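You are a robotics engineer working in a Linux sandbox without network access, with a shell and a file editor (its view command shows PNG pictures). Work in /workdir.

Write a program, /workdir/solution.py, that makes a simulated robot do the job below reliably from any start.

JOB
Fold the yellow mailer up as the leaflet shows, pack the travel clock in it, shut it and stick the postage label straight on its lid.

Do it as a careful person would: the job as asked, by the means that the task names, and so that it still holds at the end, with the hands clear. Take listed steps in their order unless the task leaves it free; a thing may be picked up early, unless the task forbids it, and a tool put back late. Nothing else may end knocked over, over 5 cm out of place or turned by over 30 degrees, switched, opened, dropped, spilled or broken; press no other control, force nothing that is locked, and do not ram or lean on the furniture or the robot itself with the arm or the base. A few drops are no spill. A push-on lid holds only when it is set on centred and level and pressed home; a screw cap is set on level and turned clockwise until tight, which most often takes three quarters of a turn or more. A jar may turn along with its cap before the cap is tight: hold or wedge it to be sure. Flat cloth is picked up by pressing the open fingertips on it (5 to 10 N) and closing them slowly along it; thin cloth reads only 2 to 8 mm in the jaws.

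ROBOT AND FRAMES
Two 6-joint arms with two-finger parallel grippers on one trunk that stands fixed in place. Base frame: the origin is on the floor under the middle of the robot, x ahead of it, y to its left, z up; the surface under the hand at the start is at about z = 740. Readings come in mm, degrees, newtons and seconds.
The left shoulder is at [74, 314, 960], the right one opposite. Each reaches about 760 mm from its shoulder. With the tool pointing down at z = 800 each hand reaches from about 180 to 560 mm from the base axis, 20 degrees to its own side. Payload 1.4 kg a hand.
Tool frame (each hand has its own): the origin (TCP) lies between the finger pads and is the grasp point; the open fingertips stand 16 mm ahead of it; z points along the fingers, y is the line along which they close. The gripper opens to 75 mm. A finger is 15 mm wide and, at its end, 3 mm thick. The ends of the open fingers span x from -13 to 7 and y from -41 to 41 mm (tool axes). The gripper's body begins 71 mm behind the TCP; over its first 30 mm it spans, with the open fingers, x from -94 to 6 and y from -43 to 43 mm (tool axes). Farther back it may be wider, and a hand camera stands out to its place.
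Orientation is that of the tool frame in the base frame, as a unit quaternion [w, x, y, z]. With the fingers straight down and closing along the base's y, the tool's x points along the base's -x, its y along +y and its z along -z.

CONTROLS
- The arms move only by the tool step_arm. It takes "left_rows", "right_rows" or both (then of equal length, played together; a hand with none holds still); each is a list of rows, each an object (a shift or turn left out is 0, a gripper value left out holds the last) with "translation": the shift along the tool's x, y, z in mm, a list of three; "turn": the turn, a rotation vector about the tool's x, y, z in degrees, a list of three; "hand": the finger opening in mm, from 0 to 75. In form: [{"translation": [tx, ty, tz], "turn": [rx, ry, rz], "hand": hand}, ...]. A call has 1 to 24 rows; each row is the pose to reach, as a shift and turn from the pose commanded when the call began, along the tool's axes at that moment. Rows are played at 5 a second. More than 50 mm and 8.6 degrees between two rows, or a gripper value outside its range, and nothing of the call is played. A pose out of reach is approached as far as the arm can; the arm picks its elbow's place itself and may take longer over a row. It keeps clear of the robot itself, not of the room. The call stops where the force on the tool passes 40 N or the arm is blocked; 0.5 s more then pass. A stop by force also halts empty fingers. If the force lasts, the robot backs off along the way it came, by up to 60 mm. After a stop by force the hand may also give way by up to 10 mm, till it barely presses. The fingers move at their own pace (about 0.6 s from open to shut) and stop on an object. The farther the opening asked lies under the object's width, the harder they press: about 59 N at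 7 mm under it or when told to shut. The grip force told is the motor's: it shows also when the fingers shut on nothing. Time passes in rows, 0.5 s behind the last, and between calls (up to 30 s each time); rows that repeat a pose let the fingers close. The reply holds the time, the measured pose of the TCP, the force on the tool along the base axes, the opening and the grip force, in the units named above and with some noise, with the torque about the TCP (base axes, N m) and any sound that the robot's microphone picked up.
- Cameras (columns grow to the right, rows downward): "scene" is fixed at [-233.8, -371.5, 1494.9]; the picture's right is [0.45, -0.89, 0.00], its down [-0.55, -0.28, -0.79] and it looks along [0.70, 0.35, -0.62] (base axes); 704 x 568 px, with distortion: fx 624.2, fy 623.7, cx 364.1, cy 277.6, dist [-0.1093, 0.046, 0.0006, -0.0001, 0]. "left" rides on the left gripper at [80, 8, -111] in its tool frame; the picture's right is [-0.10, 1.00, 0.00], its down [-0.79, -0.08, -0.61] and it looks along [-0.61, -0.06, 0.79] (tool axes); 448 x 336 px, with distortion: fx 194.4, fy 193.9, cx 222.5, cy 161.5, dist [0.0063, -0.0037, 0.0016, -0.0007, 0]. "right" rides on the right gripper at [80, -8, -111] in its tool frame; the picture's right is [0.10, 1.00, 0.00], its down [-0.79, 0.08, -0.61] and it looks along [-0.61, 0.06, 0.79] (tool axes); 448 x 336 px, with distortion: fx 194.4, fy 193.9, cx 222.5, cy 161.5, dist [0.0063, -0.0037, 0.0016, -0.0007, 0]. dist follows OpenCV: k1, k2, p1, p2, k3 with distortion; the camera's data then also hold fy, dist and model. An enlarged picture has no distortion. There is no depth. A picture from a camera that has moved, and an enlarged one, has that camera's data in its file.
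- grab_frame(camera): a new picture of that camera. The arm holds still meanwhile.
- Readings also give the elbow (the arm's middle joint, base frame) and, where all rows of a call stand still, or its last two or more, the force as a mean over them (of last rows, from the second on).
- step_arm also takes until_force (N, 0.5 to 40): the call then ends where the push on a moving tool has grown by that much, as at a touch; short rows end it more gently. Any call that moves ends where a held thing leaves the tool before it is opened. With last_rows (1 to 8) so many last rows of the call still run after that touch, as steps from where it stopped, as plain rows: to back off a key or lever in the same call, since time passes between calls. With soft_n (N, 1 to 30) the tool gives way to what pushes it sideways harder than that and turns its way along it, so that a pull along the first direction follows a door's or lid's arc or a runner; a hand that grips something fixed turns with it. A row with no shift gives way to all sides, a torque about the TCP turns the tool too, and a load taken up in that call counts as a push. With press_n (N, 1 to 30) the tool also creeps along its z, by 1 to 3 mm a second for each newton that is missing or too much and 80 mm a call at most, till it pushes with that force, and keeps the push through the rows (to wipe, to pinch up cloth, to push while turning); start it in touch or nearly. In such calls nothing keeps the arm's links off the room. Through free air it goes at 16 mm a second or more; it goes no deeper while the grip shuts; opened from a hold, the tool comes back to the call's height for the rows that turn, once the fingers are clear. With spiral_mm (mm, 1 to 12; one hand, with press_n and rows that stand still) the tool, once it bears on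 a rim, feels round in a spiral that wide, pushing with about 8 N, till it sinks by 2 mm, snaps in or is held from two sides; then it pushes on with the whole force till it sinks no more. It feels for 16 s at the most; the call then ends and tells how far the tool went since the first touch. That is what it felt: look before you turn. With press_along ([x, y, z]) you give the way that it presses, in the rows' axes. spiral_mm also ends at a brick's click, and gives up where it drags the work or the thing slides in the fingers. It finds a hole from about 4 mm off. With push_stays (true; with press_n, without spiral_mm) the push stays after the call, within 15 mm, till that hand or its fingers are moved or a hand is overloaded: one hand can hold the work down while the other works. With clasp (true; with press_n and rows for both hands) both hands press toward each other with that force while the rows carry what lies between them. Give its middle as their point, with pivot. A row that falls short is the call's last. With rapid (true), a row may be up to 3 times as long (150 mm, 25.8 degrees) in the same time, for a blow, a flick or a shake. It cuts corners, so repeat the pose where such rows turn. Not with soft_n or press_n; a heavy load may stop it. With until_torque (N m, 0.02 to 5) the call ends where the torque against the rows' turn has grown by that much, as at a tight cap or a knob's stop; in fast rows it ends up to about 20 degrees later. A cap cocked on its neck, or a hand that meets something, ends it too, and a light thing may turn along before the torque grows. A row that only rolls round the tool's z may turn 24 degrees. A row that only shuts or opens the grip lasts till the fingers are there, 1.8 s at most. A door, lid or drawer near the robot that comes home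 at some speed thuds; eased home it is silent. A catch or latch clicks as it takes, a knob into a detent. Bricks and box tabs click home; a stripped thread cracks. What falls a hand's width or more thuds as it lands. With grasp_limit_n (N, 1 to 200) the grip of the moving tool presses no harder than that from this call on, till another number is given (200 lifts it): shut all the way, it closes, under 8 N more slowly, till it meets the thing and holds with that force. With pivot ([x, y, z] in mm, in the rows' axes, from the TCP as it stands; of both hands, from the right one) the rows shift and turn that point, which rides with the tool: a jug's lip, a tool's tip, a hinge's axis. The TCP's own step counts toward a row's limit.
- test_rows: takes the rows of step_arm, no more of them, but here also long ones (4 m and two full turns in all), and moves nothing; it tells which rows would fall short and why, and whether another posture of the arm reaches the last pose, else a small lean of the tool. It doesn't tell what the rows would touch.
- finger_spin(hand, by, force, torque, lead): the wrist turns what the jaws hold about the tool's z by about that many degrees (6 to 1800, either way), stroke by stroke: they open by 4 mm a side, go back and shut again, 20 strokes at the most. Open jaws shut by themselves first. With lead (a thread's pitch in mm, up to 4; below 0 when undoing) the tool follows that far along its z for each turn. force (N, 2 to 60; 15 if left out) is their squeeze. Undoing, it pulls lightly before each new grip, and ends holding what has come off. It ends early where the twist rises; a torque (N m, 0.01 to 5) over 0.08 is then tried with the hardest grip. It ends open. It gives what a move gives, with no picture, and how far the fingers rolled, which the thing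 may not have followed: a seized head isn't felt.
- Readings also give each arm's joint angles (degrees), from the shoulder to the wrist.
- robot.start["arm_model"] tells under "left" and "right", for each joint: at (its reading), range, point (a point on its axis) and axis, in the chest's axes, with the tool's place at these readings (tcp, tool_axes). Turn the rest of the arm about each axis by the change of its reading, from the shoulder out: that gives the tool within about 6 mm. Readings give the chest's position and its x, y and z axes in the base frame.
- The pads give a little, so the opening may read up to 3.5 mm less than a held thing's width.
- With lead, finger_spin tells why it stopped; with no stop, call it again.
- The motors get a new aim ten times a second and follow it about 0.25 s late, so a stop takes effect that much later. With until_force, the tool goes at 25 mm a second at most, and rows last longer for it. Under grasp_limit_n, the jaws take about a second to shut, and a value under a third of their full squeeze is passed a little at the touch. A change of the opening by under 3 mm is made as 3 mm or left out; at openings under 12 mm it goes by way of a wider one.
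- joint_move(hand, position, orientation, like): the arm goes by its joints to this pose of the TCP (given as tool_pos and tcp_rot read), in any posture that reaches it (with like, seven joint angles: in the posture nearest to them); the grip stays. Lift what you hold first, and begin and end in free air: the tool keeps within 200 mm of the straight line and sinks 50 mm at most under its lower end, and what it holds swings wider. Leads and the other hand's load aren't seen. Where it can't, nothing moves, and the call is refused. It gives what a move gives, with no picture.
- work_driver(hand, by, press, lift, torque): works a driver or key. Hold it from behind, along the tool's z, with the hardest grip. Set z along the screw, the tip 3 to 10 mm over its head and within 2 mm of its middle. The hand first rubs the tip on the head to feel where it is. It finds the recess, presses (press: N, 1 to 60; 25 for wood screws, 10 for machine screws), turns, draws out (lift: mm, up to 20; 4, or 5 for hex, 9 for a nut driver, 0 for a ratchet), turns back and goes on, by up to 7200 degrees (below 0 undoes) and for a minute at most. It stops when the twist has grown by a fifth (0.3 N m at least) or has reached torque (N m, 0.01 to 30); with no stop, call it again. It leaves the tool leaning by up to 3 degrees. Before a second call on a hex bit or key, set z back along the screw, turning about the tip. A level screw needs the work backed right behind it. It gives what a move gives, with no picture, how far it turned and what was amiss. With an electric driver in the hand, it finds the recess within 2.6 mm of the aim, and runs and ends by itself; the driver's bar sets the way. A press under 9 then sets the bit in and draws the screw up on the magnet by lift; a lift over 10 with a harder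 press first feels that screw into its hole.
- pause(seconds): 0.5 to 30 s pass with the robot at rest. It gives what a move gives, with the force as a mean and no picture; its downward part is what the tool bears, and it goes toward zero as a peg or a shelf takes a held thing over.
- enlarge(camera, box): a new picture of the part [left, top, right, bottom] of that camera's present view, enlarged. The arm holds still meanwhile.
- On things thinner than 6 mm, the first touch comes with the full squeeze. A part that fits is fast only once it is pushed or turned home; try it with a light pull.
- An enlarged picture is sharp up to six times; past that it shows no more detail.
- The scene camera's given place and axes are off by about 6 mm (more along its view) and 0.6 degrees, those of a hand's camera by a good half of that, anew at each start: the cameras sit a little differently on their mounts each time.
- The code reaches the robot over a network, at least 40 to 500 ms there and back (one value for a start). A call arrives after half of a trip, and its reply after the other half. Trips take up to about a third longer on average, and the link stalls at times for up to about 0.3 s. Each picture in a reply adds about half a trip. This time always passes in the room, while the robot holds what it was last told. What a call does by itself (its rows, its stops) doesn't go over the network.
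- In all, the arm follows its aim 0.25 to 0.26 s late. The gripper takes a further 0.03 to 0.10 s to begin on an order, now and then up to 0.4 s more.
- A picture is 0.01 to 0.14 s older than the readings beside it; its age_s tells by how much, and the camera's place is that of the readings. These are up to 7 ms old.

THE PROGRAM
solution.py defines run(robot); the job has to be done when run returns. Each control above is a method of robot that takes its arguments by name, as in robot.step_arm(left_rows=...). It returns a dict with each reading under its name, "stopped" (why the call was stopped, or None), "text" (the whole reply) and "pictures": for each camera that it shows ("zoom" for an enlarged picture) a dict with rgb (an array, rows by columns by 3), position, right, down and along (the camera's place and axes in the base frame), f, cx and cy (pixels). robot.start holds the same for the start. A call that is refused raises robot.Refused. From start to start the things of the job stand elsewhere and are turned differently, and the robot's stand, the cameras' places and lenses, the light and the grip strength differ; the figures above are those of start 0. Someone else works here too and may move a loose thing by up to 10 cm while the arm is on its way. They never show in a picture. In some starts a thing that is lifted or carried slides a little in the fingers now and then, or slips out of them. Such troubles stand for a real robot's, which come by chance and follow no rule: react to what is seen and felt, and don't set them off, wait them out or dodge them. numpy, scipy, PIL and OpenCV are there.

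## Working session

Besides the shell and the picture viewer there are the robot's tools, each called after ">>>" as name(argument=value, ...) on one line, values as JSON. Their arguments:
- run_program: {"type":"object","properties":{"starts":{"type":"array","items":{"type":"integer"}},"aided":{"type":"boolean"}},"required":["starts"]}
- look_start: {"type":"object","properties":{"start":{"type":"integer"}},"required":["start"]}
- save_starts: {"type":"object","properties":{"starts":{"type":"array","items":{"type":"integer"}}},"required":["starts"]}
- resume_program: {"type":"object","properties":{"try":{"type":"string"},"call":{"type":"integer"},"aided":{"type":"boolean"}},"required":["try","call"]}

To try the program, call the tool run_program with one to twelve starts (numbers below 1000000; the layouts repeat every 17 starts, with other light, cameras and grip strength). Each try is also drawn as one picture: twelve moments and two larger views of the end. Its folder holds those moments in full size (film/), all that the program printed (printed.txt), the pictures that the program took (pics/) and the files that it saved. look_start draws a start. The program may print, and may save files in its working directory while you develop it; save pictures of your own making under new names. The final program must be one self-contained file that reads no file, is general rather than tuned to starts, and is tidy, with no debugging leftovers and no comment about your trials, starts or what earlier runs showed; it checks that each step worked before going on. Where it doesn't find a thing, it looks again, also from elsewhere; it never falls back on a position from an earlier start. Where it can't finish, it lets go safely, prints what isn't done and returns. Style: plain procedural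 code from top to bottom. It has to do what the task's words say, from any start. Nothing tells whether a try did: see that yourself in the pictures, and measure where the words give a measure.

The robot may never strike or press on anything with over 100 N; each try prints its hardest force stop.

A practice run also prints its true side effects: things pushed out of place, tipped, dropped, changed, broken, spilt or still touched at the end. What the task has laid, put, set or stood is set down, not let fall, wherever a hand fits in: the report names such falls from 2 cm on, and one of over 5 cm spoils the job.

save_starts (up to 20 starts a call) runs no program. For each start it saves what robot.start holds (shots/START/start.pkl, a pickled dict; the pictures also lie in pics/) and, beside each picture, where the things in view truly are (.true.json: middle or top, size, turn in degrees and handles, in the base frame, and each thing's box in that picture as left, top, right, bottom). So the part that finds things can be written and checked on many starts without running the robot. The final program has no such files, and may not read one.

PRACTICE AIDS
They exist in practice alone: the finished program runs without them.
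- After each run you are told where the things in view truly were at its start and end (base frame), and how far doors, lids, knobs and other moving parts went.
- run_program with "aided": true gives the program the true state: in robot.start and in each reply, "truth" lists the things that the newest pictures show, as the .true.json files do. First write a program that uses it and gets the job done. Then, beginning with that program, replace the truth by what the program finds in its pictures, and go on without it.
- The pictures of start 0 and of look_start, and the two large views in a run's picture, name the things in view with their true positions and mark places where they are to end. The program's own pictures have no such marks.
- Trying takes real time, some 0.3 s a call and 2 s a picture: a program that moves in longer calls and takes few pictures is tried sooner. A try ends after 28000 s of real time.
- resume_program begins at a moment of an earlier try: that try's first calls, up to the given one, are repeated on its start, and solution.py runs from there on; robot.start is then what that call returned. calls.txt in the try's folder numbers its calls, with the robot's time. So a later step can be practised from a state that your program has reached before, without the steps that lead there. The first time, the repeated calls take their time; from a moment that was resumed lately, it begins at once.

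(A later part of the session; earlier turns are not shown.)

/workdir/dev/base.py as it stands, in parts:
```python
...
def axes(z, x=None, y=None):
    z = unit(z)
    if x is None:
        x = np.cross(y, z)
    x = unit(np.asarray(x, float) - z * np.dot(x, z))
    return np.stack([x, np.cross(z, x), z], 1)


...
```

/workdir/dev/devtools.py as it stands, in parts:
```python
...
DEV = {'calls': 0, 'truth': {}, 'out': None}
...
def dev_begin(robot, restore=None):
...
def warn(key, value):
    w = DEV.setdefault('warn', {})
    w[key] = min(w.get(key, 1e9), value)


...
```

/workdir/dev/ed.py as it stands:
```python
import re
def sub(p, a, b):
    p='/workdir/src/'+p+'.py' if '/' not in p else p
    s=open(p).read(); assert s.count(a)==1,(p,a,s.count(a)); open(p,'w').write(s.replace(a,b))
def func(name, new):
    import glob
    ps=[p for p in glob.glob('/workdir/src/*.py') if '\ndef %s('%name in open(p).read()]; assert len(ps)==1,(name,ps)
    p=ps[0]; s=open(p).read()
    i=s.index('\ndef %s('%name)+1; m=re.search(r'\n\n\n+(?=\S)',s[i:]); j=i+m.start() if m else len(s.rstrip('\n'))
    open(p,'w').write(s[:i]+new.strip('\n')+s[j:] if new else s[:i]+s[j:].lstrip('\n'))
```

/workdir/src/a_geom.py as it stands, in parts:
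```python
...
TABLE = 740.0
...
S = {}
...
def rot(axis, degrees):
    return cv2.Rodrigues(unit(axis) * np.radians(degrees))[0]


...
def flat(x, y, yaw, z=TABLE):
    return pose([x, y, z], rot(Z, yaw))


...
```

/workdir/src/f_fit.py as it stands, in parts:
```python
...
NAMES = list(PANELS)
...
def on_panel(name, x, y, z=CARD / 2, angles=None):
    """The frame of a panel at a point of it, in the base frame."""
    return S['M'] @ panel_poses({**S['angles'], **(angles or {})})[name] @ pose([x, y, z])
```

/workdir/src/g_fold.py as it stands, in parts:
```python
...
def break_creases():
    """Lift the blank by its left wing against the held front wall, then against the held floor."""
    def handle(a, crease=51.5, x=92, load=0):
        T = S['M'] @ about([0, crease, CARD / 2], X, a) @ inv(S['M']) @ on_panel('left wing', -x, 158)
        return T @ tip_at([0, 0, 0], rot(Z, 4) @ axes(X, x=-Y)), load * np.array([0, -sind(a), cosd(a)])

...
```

View /workdir/pics/all17.png

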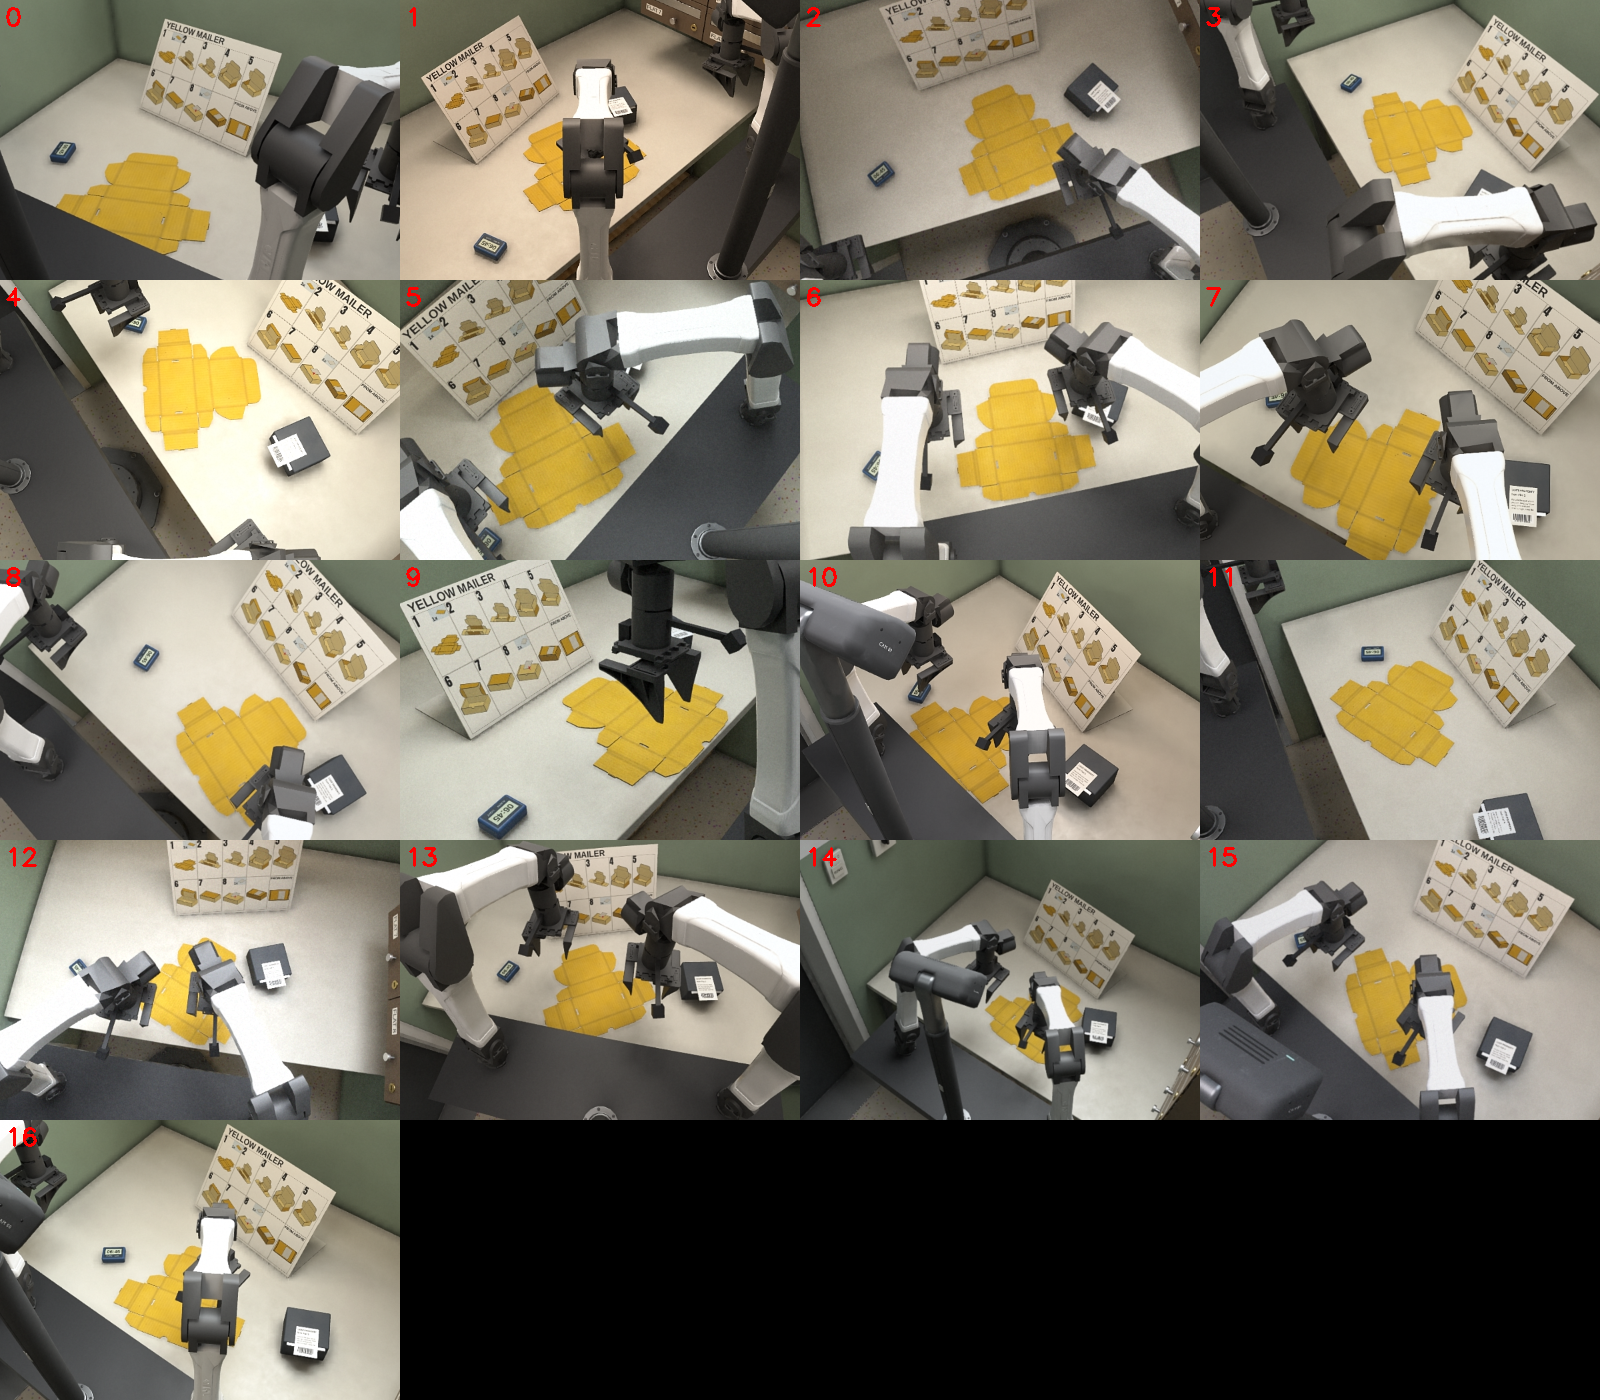

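```bash
cd /workdir && cat dry; sed -n 1,200p dev/dry.py 2>/dev/null | head -150; grep -n "'edge'" src/*.py
```

```text
#!/usr/bin/env python3
"""./dry [x]: play dev/x.py's motions without a robot and print reach and clearance warnings."""
import sys,os,glob,traceback
os.chdir('/tmp')
for f in sorted(glob.glob('/workdir/src/[a-y]_*.py'))+['/workdir/dev/devtools.py','/workdir/dev/%s.py'%(sys.argv[1:] or ['x'])[0]]: exec(compile(open(f).read(),f,'exec'))
note=print; DRY=1
def play(paths,**o):
    DEV['g0']=dict(S['hand']); n=max(map(len,paths.values())); DEV['rows']=DEV.get('rows',0)+n+4
    for i in range(n):
        g={s:p[min(i,len(p)-1)] for s,p in paths.items()}
        for s in g:
            command(s,g[s][0],g[s][2])
            if g[s][1] is not None: S['hand'][s]=g[s][1]
        planned(g)
        DEV.setdefault('rec',[]).append(([n for f in traceback.extract_stack() if f.name not in ('play','move','go','<module>','g','grip') for n in (f.name,f.lineno)],{s:(inv(S['M'])@g[s][0],S['hand'][s],S['M'][:3,:3].T@g[s][2]) for s in g}))
    for s in paths: S['aim'][s],_,S['push'][s]=paths[s][-1]
    w=warnings()
    if DEV.get('quiet'): w=' '.join(x for x in w.split() if ':' not in x or float(x.split('=')[1])<DEV['quiet'])
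    if w: print(' '.join('%s:%d'%(f.name,f.lineno) for f in traceback.extract_stack() if f.name not in ('play','move','go','<module>','g','grip','run','achieve')),w)
    return True
felt=lambda s:np.zeros(3)
tool=lambda s:S['aim'][s]
opening=lambda s:S['hand'][s]
for n in ('look','prepare','zoom','shot','checkpoint','wait','learn_lag','scan_crease','survey'): globals()[n]=lambda *a,**k:None
let_go=anchor=lambda:None
refine=survey=clock_packed=holds_clock=lambda *a,**k:1
spot_clock=lambda v:DEV.get('clock',flat(450,380,12))
spot_label=lambda v:DEV.get('label',flat(484,-257,-108,815))
fit_label=lambda v,L,*a:L
_seat=seat_tab
def seat_tab(s): _seat(s); S['clicks']+=1
import types
_main=run
run(types.SimpleNamespace(start={},Refused=ValueError))
print('seconds',DEV.get('rows',0)/5)
src/g_fold.py:174:    drag(max(S['place'][0, 3], S['edge'] + 82))
src/j_main.py:67:    S['edge'] = table_edge(find_blank())
src/j_main.py:68:    x = np.clip(S['edge'] + 52, 365, 380)
src/j_main.py:72:    note('place', S['edge'], least, most, x, y)
src/j_main.py:77:    slide_blank(flat(max(328, S['edge'] + 12), y, -90))
```

```bash
cd /workdir && sed -n 55,100p src/j_main.py; cat dev/t.py; grep -h "^place" runs/09[3]*/printed.txt runs/08[478]*/printed.txt; ./dry t | grep -E "break_creases"
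```

```text
    for view in views:
        light = np.log(10 + sample(np.float32(view['rgb'].max(2)), project(view, np.dstack([x, y, np.full(x.shape, TABLE)]))))
        places, heights = strongest(light[:, 6:] - light[:, :-6], x[0, 3:-3])
        edges += list(np.where(heights > .15, places, 0))
    return np.median(edges)


def prepare_table():
    """Slide the blank to where both hands reach all round it, clear of the label feeder and of the clock."""
    calibrate(4, 45)
    feeder = apply(seek('right', spot_label, 'label'), [(e[0], e[1] + 39, 0) for e in edge_points(rectangle([120, 124]), 8)])
    clock = seek('left', spot_clock, 'clock')[:3, 3]
    S['edge'] = table_edge(find_blank())
    x = np.clip(S['edge'] + 52, 365, 380)
    least = np.max(feeder[:, 1] + np.interp(feeder[:, 0] - x, [5, 40, 205, 235], [282, 238, 232, 130]))
    most = clock[1] - np.interp(clock[0] - x, [70, 120], [265, 205])
    y = np.clip(max(least, min(50, most)), 0, 200)
    note('place', S['edge'], least, most, x, y)
    if y > most:
        attempt(move_clock, [x + 120, max(clock[1], y + 225)])
        find_blank()
    S['place'] = flat(x, y, -90)
    slide_blank(flat(max(328, S['edge'] + 12), y, -90))
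    calibrate(11, 0)


def raise_walls():
    achieve({'left wing': 30}, {}, raise_wing)
    achieve({'back': 22, 'front': 11}, {'left wing': (20, 72)}, break_creases)
    achieve({'back': 70}, {'lid': (-8, 24), 'left wing': (20, 72)}, set_back_wall)
    achieve({'front': 60}, {'front': (0, 84)}, set_front_wall)


def ears(side, value):
    return {side + ' front ear': value, side + ' back ear': value}


def turn_ears_in(side, least):
    """Fold a side's ears until they rest so far in that the rising side wall does not wedge under them."""
    ranges = {**ears(side, (-8, 100)), 'front': (54, 86), 'back': (58, 86), side + ' wing': (-20, 60)}
    for angle in (least, 72):
        if any(S['angles'][name] < angle for name in ears(side, None)):
            perform(ranges, fold_ears, side, angle)
    achieve(ears(side, 60), ranges, fold_ears, side, 60)


def run(robot):
    dev_begin(robot,('027_start8','placed'))
    S.update(angles=dict.fromkeys(NAMES[1:], 0),clicks=0,edge=270,locked=set(),M=flat(330,50,-90),place=flat(365,50,-90)); DEV['quiet']=-2.5
    raise_walls(); close_sides(); pack(); shut(); stick_label()
    pickle.dump(DEV['rec'],open('/tmp/rec.pkl','wb'))
```

```bash
cd /workdir && grep -H "place " runs/09[3]*/printed.txt runs/08[478]*/printed.txt runs/0[89]*/*.log 2>/dev/null| head -40; ls runs/093_start30 | head -20; grep -n "def planned" -A45 dev/devtools.py
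```

```text
calls.txt
cp_105.pkl
cp_115.pkl
cp_118.pkl
cp_135.pkl
cp_154.pkl
cp_157.pkl
cp_166.pkl
cp_169.pkl
cp_180.pkl
cp_183.pkl
cp_188.pkl
cp_191.pkl
cp_214.pkl
cp_217.pkl
cp_234.pkl
cp_237.pkl
cp_254.pkl
cp_257.pkl
cp_268.pkl
191:def planned(goals):
192-    from scipy.spatial import cKDTree
193-    P = {}
194-    for side in SIDES:
195-        T, gap = goals[side][:2] if side in goals else (S['aim'][side], None)
196-        gap = S['hand'][side] if gap is None else gap
197-        c = cloud(gap)
198-        U, p, a = true_chain(side, S['q'][side], S['cal'][side], weight_torque(side, S['q'][side]))
199-        push = goals[side][2] if side in goals else S['push'][side]
200-        Uc, pc, ac = chain(side, S['q'][side] + np.degrees(np.cross(a, apply(U, TIP) - p) @ push / 1000 / STIFFNESS))
201-        ball = np.array([unit(v) for v in np.random.RandomState(0).randn(40, 3)]) * 45
202-        pm, am = (pc, ac) if side in goals else chain(side, S['q'][side])[1:]
203-        ax = -SIGN[side] * am[4]; e = unit(np.cross(ax, [.3, .2, 1])); g = np.cross(ax, e)
204-        motor = [pm[4] + h * ax + k * (cosd(t) * e + sind(t) * g) for h in (-30, 5, 38) for t in range(0, 360, 20) for k in (38, 19)]
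205-        P[side] = np.concatenate([apply(T, c), motor] + [ball + x for x in (p[3], (p[3] + p[4]) / 2, (2 * p[3] + p[2]) / 3)])
206-        if side in goals:
207-            short = np.linalg.norm(untwist(inv(U) @ T))
208-            if short > 2:
209-                warn(side[0] + 'short', -short)
210-            low = P[side][:len(c)][c[:, 2] < -30, 2].min() - TABLE
211-            if low < 10:
212-                warn(side[0] + 'table', low)
213-            x = slab_gap(Uc, pc, cloud(max(gap, DEV.get('g0', S['hand'])[side])))
214-            if x < 14:
215-                warn(side[0] + 'slab', x)
216-            if 'DRY' in globals():
217-                from scipy.spatial import ConvexHull
218-                if ('hull', round(gap)) not in DEV:
219-                    DEV['hull', round(gap)] = [ConvexHull(part).equations for part in hand_parts(gap)]
220-                for name, U in panel_poses(S['angles']).items():
221-                    if ('grid', name) not in DEV:
222-                        r, k = np.nonzero(PANEL_MAP[::3, ::3] == NAMES.index(name))
223-                        DEV['grid', name] = np.c_[k * 3 - 250, r * 3 - 250, np.full(len(r), 1.5)]
224-                    g = apply(inv(T) @ S['M'] @ U, DEV['grid', name])
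225-                    depth = min((g @ e[:, :3].T + e[:, 3]).max(1).min() for e in DEV['hull', round(gap)])
226-                    w = apply(S['M'] @ U, DEV['grid', name]) - p[4]
227-                    h = -SIGN[side] * w @ a[4]
228-                    r = np.sqrt(np.maximum((w ** 2).sum(1) - h ** 2, 0))
229-                    wrist = np.maximum(np.maximum(h - 38, -60 - h), r - 34).min()
230-                    if wrist < DEV.get('wrist', 8):
231-                        warn(side[0] + 'wrist' + (SHORT[TRUE[name]] if name in TRUE else name), wrist)
232-                    if depth < DEV.get('depth', 1.5):
233-                        warn(side[0] + ':' + (SHORT[TRUE[name]] if name in TRUE else name), depth)
234-            for name, t in DEV.get('things', {}).items():
235-                d = np.linalg.norm(np.maximum(np.abs(apply(inv(flat(*t['centre'][:2], t['yaw'], t['centre'][2])), P[side])) - np.array(t['size']) / 2, 0), axis=1).min()
236-                if d < 10:
```

```bash
cd /workdir && sed -n 236,262p dev/devtools.py; ls runs/093_start30 | grep -v cp_; python3 - <<'E'
import sys; sys.path.insert(0,'/workdir/dev')
s=open('/workdir/dev/devtools.py').read()
a="""        if side in goals:
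            short ="""
b="""        if 'DRY' in globals() and side in goals:
            far = (P[side][:, 0] - .3 * (P[side][:, 2] - TABLE)).max()
            if far > 555:
                warn(side[0] + 'board', 600 - far)
        if side in goals:
            short ="""
assert s.count(a)==1
open('/workdir/dev/devtools.py','w').write(s.replace(a,b))
E
./dry t | grep -E "board"
```

```text
                if d < 10:
                    warn(side[0] + name.split()[1], d)
    dd, ii = cKDTree(P['left']).query(P['right'], distance_upper_bound=30)
    d = dd.min()
    if d < DEV.get("apart", 14):
        if DEV.get('where'):
            print('   near', apply(inv(S['M']), P['right'][dd.argmin()]), len(P['left']) - ii[dd.argmin()], len(dd) - dd.argmin())
        warn('hands', d)


def okay(side, T, gap=0, floor=8):
    c = hand_parts(gap).reshape(-1, 3)
    return apply(T, c[c[:, 2] < -30])[:, 2].min() > TABLE + floor and wrist_points(side, T, gap) is not None


def span(values, test):
    good = [v for v in values if test(v)]
    return '%d..%d' % (good[0], good[-1]) if good else '-'




def dry(**a):
    if 'DRY' in globals():
        S['angles'].update({n: a[SHORT[TRUE[n]]] for n in TRUE if SHORT[TRUE[n]] in a})


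calls.txt
film.png
notes.txt
printed.txt
solution.py
views
raise_walls:82 perform:37 attempt:28 raise_wing:156 turn_up:76 catch_edge:58 !lboard=30
raise_walls:82 perform:37 attempt:28 raise_wing:156 turn_up:76 catch_edge:59 !lboard=26
raise_walls:82 perform:37 attempt:28 raise_wing:156 turn_up:76 catch_edge:60 !lboard=41
raise_walls:83 perform:37 attempt:28 break_creases:172 !lboard=33
raise_walls:83 perform:37 attempt:28 break_creases:173 !lboard=33
raise_walls:83 perform:37 attempt:28 break_creases:174 drag:170 !lboard=-1
raise_walls:83 perform:37 attempt:28 break_creases:176 !lboard=18
raise_walls:83 perform:37 attempt:28 break_creases:178 !lboard=-1
raise_walls:83 perform:37 attempt:28 break_creases:179 drag:170 !lboard=-1
raise_walls:83 perform:37 attempt:28 break_creases:181 !lboard=19
raise_walls:84 perform:37 attempt:28 set_back_wall:213 !rboard=34
raise_walls:84 perform:37 attempt:28 set_back_wall:215 !rboard=22
raise_walls:84 perform:37 attempt:28 set_back_wall:216 !rboard=30 !r:rw=-3
shut:135 perform:37 attempt:28 lower_lid:125 back_box:101 !lboard=44 !l:L=-10
```

```bash
cd /workdir && grep -H "^place" runs/09[3]*/notes.txt runs/08[478]*/notes.txt | cut -c1-120; python3 - <<'E'
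import sys; sys.path.insert(0,'dev')
from ed import *
sub('g_fold',"on_panel('left wing', -x, 158)","on_panel('left wing', -x, 153)")
sub('g_fold',"rot(Z, 4) @ axes(X, x=-Y)","rot(Z, 10) @ axes(X, x=-Y)")
E
./dry t | grep -E "break_cr|slab|hands|short|table|Error|seconds"
```

```text
runs/093_start25/notes.txt:place 220.66806964576244 40.52684813991445 148.17273825930437 365.0 50
runs/093_start30/notes.txt:place 0.0 76.32249687546604 155.75488338552543 365.0 76.32249687546604
runs/093_start33/notes.txt:place 0.0 -29.76890570611087 34.95051043794069 365.0 34.95051043794069
runs/093_start38/notes.txt:place 287.1430531144142 -35.841208771213985 36.15392107030806 365.0 36.15392107030806
runs/093_start43/notes.txt:place 308.3257204592228 -31.285225588798482 155.33496053191163 365.0 50
runs/093_start44/notes.txt:place 0.0 188.83701499313284 184.78010662765 365.0 188.83701499313284
runs/084_start11/notes.txt:place 267.1250084042549 50.58065111249053 216.9506476508322 365.0 50.58065111249053
runs/084_start13/notes.txt:place 0.0 73.73952812253634 157.7058152481461 365.0 73.73952812253634
runs/084_start14/notes.txt:place 233.08599254488945 84.42711454835583 145.5661733009129 365.0 84.42711454835583
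runs/084_start15/notes.txt:place 0.0 84.28562888499224 202.09568011570076 365.0 84.28562888499224
runs/084_start16/notes.txt:place 0.0 -33.488588510599726 33.501282015621825 365.0 33.501282015621825
runs/084_start8/notes.txt:place 218.50322050135583 30.911598821439554 142.53496839072926 365.0 50
runs/087_start17/notes.txt:place 0.0 28.792413767440394 144.81944123834353 365.0 50
runs/087_start21/notes.txt:place 277.3949698507786 -35.94823298009268 21.272047434552803 365.0 21.272047434552803
runs/087_start24/notes.txt:place 0.0 63.18285660563245 109.15673396026239 365.0 63.18285660563245
runs/087_start26/notes.txt:place 333.8776346743107 -60.96169679369203 128.82482072360852 380.0 50
runs/087_start27/notes.txt:place 0.0 192.93548974395824 180.65615552295355 365.0 192.93548974395824
runs/087_start29/notes.txt:place 241.8007840961218 13.087784397503526 100.80445381332925 365.0 50
runs/088_start18/notes.txt:place 270.5730385482311 7.396260649690561 52.423347882160414 365.0 50
runs/088_start19/notes.txt:place 329.2685192525387 48.39614583317962 209.26484441521677 380.0 50
runs/088_start20/notes.txt:place 225.1946121752262 80.42561914514204 149.01319473634828 365.0 80.42561914514204
runs/088_start22/notes.txt:place 0.0 102.11032416859874 80.22703719592971 365.0 102.11032416859874
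runs/088_start34/notes.txt:place 0.0 29.91288355522977 143.75382610885833 365.0 50
runs/088_start46/notes.txt:place 235.74022328853607 11.522649479925406 91.87269579315256 365.0 50
raise_walls:83 perform:37 attempt:28 break_creases:174 drag:170 !lboard=20
raise_walls:83 perform:37 attempt:28 break_creases:176 !lboard=34
raise_walls:83 perform:37 attempt:28 break_creases:178 !lboard=20
raise_walls:83 perform:37 attempt:28 break_creases:179 drag:170 !lboard=20
raise_walls:83 perform:37 attempt:28 break_creases:181 !lboard=36 !lshort=-5 !ltable=6
close_sides:117 turn_ears_in:97 perform:37 attempt:28 fold_ears:280 twist_wing:199 !l:lw=-4 !lshort=-2
seconds 707.8
```

```bash
cd /workdir && cat > dev/u.py <<'E'
def run(robot):
    dev_begin(robot,('027_start8','placed'))
    for y in (20,76,190):
      for w in (42,52):
        S.update(angles=dict.fromkeys(NAMES[1:], 0),clicks=0,edge=270,locked=set(),M=flat(330,y,-90),place=flat(365,y,-90)); DEV['quiet']=-2.5
        S['angles']['left wing']=w
        print('y',y,'w',w)
        break_creases()
E
sed -i "s/if low < 10:/if low < DEV.get('low', 10):/" dev/devtools.py; sed -i "s/DEV\['quiet'\]=-2.5/DEV['quiet']=-2.5; DEV['low']=30/" dev/u.py
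cp src/g_fold.py /tmp/g0.py
for p in "158 4" "158 8" "160 10" "162 12" "166 14"; do set -- $p; sed -e "s/on_panel('left wing', -x, 153)/on_panel('left wing', -x, $1)/; s/rot(Z, 10) @ axes(X, x=-Y)/rot(Z, $2) @ axes(X, x=-Y)/" /tmp/g0.py > src/g_fold.py; echo "== $p"; ./dry u | grep -E "^y|:174|:181|:176" | sed -e 's/break_creases//g' | tr '\n' ' ' | sed -e 's/ y /\ny /g'; echo; done; cp /tmp/g0.py src/g_fold.py
```

```text
== 158 4
y 20 w 42 :174 drag:170 !lboard=-3 :176 !lboard=16 :181 !lboard=17 !ltable=22
y 20 w 52 :174 drag:170 !lboard=4 :176 !lboard=23 :181 !lboard=24 !ltable=28
y 76 w 42 :174 drag:170 !lboard=-3 :176 !lboard=16 :181 !lboard=17 !ltable=22
y 76 w 52 :174 drag:170 !lboard=4 :176 !lboard=23 :181 !lboard=24 !ltable=28
y 190 w 42 :174 drag:170 !lboard=0 :176 !lboard=16 :181 !lboard=17 !ltable=22
y 190 w 52 :174 drag:170 !lboard=6 :176 !lboard=23 :181 !lboard=24 !ltable=28 
== 158 8
y 20 w 42 :174 drag:170 !lboard=10 :176 !lboard=23 :181 !lboard=24 !ltable=13 !lshort=-3
y 20 w 52 :174 drag:170 !lboard=15 :176 !lboard=30 :181 !lboard=33 !ltable=19 !lshort=-2
y 76 w 42 :174 drag:170 !lboard=10 :176 !lboard=23 :181 !lboard=24 !ltable=13
y 76 w 52 :174 drag:170 !lboard=15 :176 !lboard=30 :181 !lboard=33 !ltable=19 !lshort=-2
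y 190 w 42 :174 drag:170 !lboard=10 :176 !lboard=23 :181 !lboard=24 !ltable=13
y 190 w 52 :174 drag:170 !lboard=15 :176 !lboard=30 :181 !lboard=33 !ltable=19 
== 160 10
y 20 w 42 :174 drag:170 !lboard=12 :176 !lboard=25 :181 !lboard=27 !ltable=10 !lshort=-5
y 20 w 52 :174 drag:170 !lboard=17 :176 !lboard=32 :181 !lboard=34 !ltable=16 !lshort=-4
y 76 w 42 :174 drag:170 !lboard=12 :176 !lboard=25 :181 !lboard=27 !ltable=10 !lshort=-4
y 76 w 52 :174 drag:170 !lboard=17 :176 !lboard=32 :181 !lboard=34 !ltable=16 !lshort=-4
y 190 w 42 :174 drag:170 !lboard=12 :176 !lboard=25 :181 !lboard=27 !ltable=10
y 190 w 52 :174 drag:170 !lboard=17 :176 !lboard=32 :181 !lboard=34 !ltable=16 
== 162 12
y 20 w 42 :174 drag:170 !lboard=14 :176 !lboard=27 :181 !lboard=29 !ltable=8 !lshort=-7
y 20 w 52 :174 drag:170 !lboard=18 :176 !lboard=34 :181 !lboard=36 !ltable=14 !lshort=-6
y 76 w 42 :174 drag:170 !lboard=14 :176 !lboard=27 :181 !lboard=29 !ltable=8 !lshort=-6
y 76 w 52 :174 drag:170 !lboard=18 :176 !lboard=34 :181 !lboard=36 !ltable=14 !lshort=-6
y 190 w 42 :174 drag:170 !lboard=14 :176 !lboard=27 :181 !lboard=29 !ltable=8
y 190 w 52 :174 drag:170 !lboard=18 :176 !lboard=34 :181 !lboard=36 !ltable=14 
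== 166 14
y 20 w 42 :174 drag:170 !lboard=13 :176 !lboard=28 :181 !lboard=29 !ltable=7 !lshort=-8
y 20 w 52 :174 drag:170 !lboard=18 :176 !lboard=34 :181 !lboard=30 !ltable=13 !lshort=-8
y 76 w 42 :174 drag:170 !lboard=13 :176 !lboard=28 :181 !lboard=29 !ltable=7 !lshort=-7
y 76 w 52 :174 drag:170 !lboard=18 :176 !lboard=34 :181 !lboard=30 !ltable=13 !lshort=-8
y 190 w 42 :174 drag:170 !lboard=13 :176 !lboard=28 :181 !lboard=29 !ltable=7 !lshort=-3
y 190 w 52 :174 drag:170 !lboard=18 :176 !lboard=34 :181 !lboard=30 !ltable=13 !lshort=-4 
```

```bash
cd /workdir && python3 - <<'E'
import sys; sys.path.insert(0,'dev')
from ed import *
sub('g_fold',"on_panel('left wing', -x, 153)","on_panel('left wing', -x, 157)")
sub('g_fold',"rot(Z, 10) @ axes(X, x=-Y)","rot(Z, 8) @ axes(X, x=-Y)")
E
./dry t | grep -E "break_cr|slab|hands|short|table|Error|seconds"; ./mk f
```

```text
raise_walls:83 perform:37 attempt:28 break_creases:174 drag:170 !lboard=12
raise_walls:83 perform:37 attempt:28 break_creases:176 !lboard=26
raise_walls:83 perform:37 attempt:28 break_creases:178 !lboard=12
raise_walls:83 perform:37 attempt:28 break_creases:179 drag:170 !lboard=12
raise_walls:83 perform:37 attempt:28 break_creases:181 !lboard=28 !lshort=-3
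close_sides:117 turn_ears_in:97 perform:37 attempt:28 fold_ears:280 twist_wing:199 !l:lw=-4 !lshort=-2
seconds 708.4
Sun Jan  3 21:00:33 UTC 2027
```

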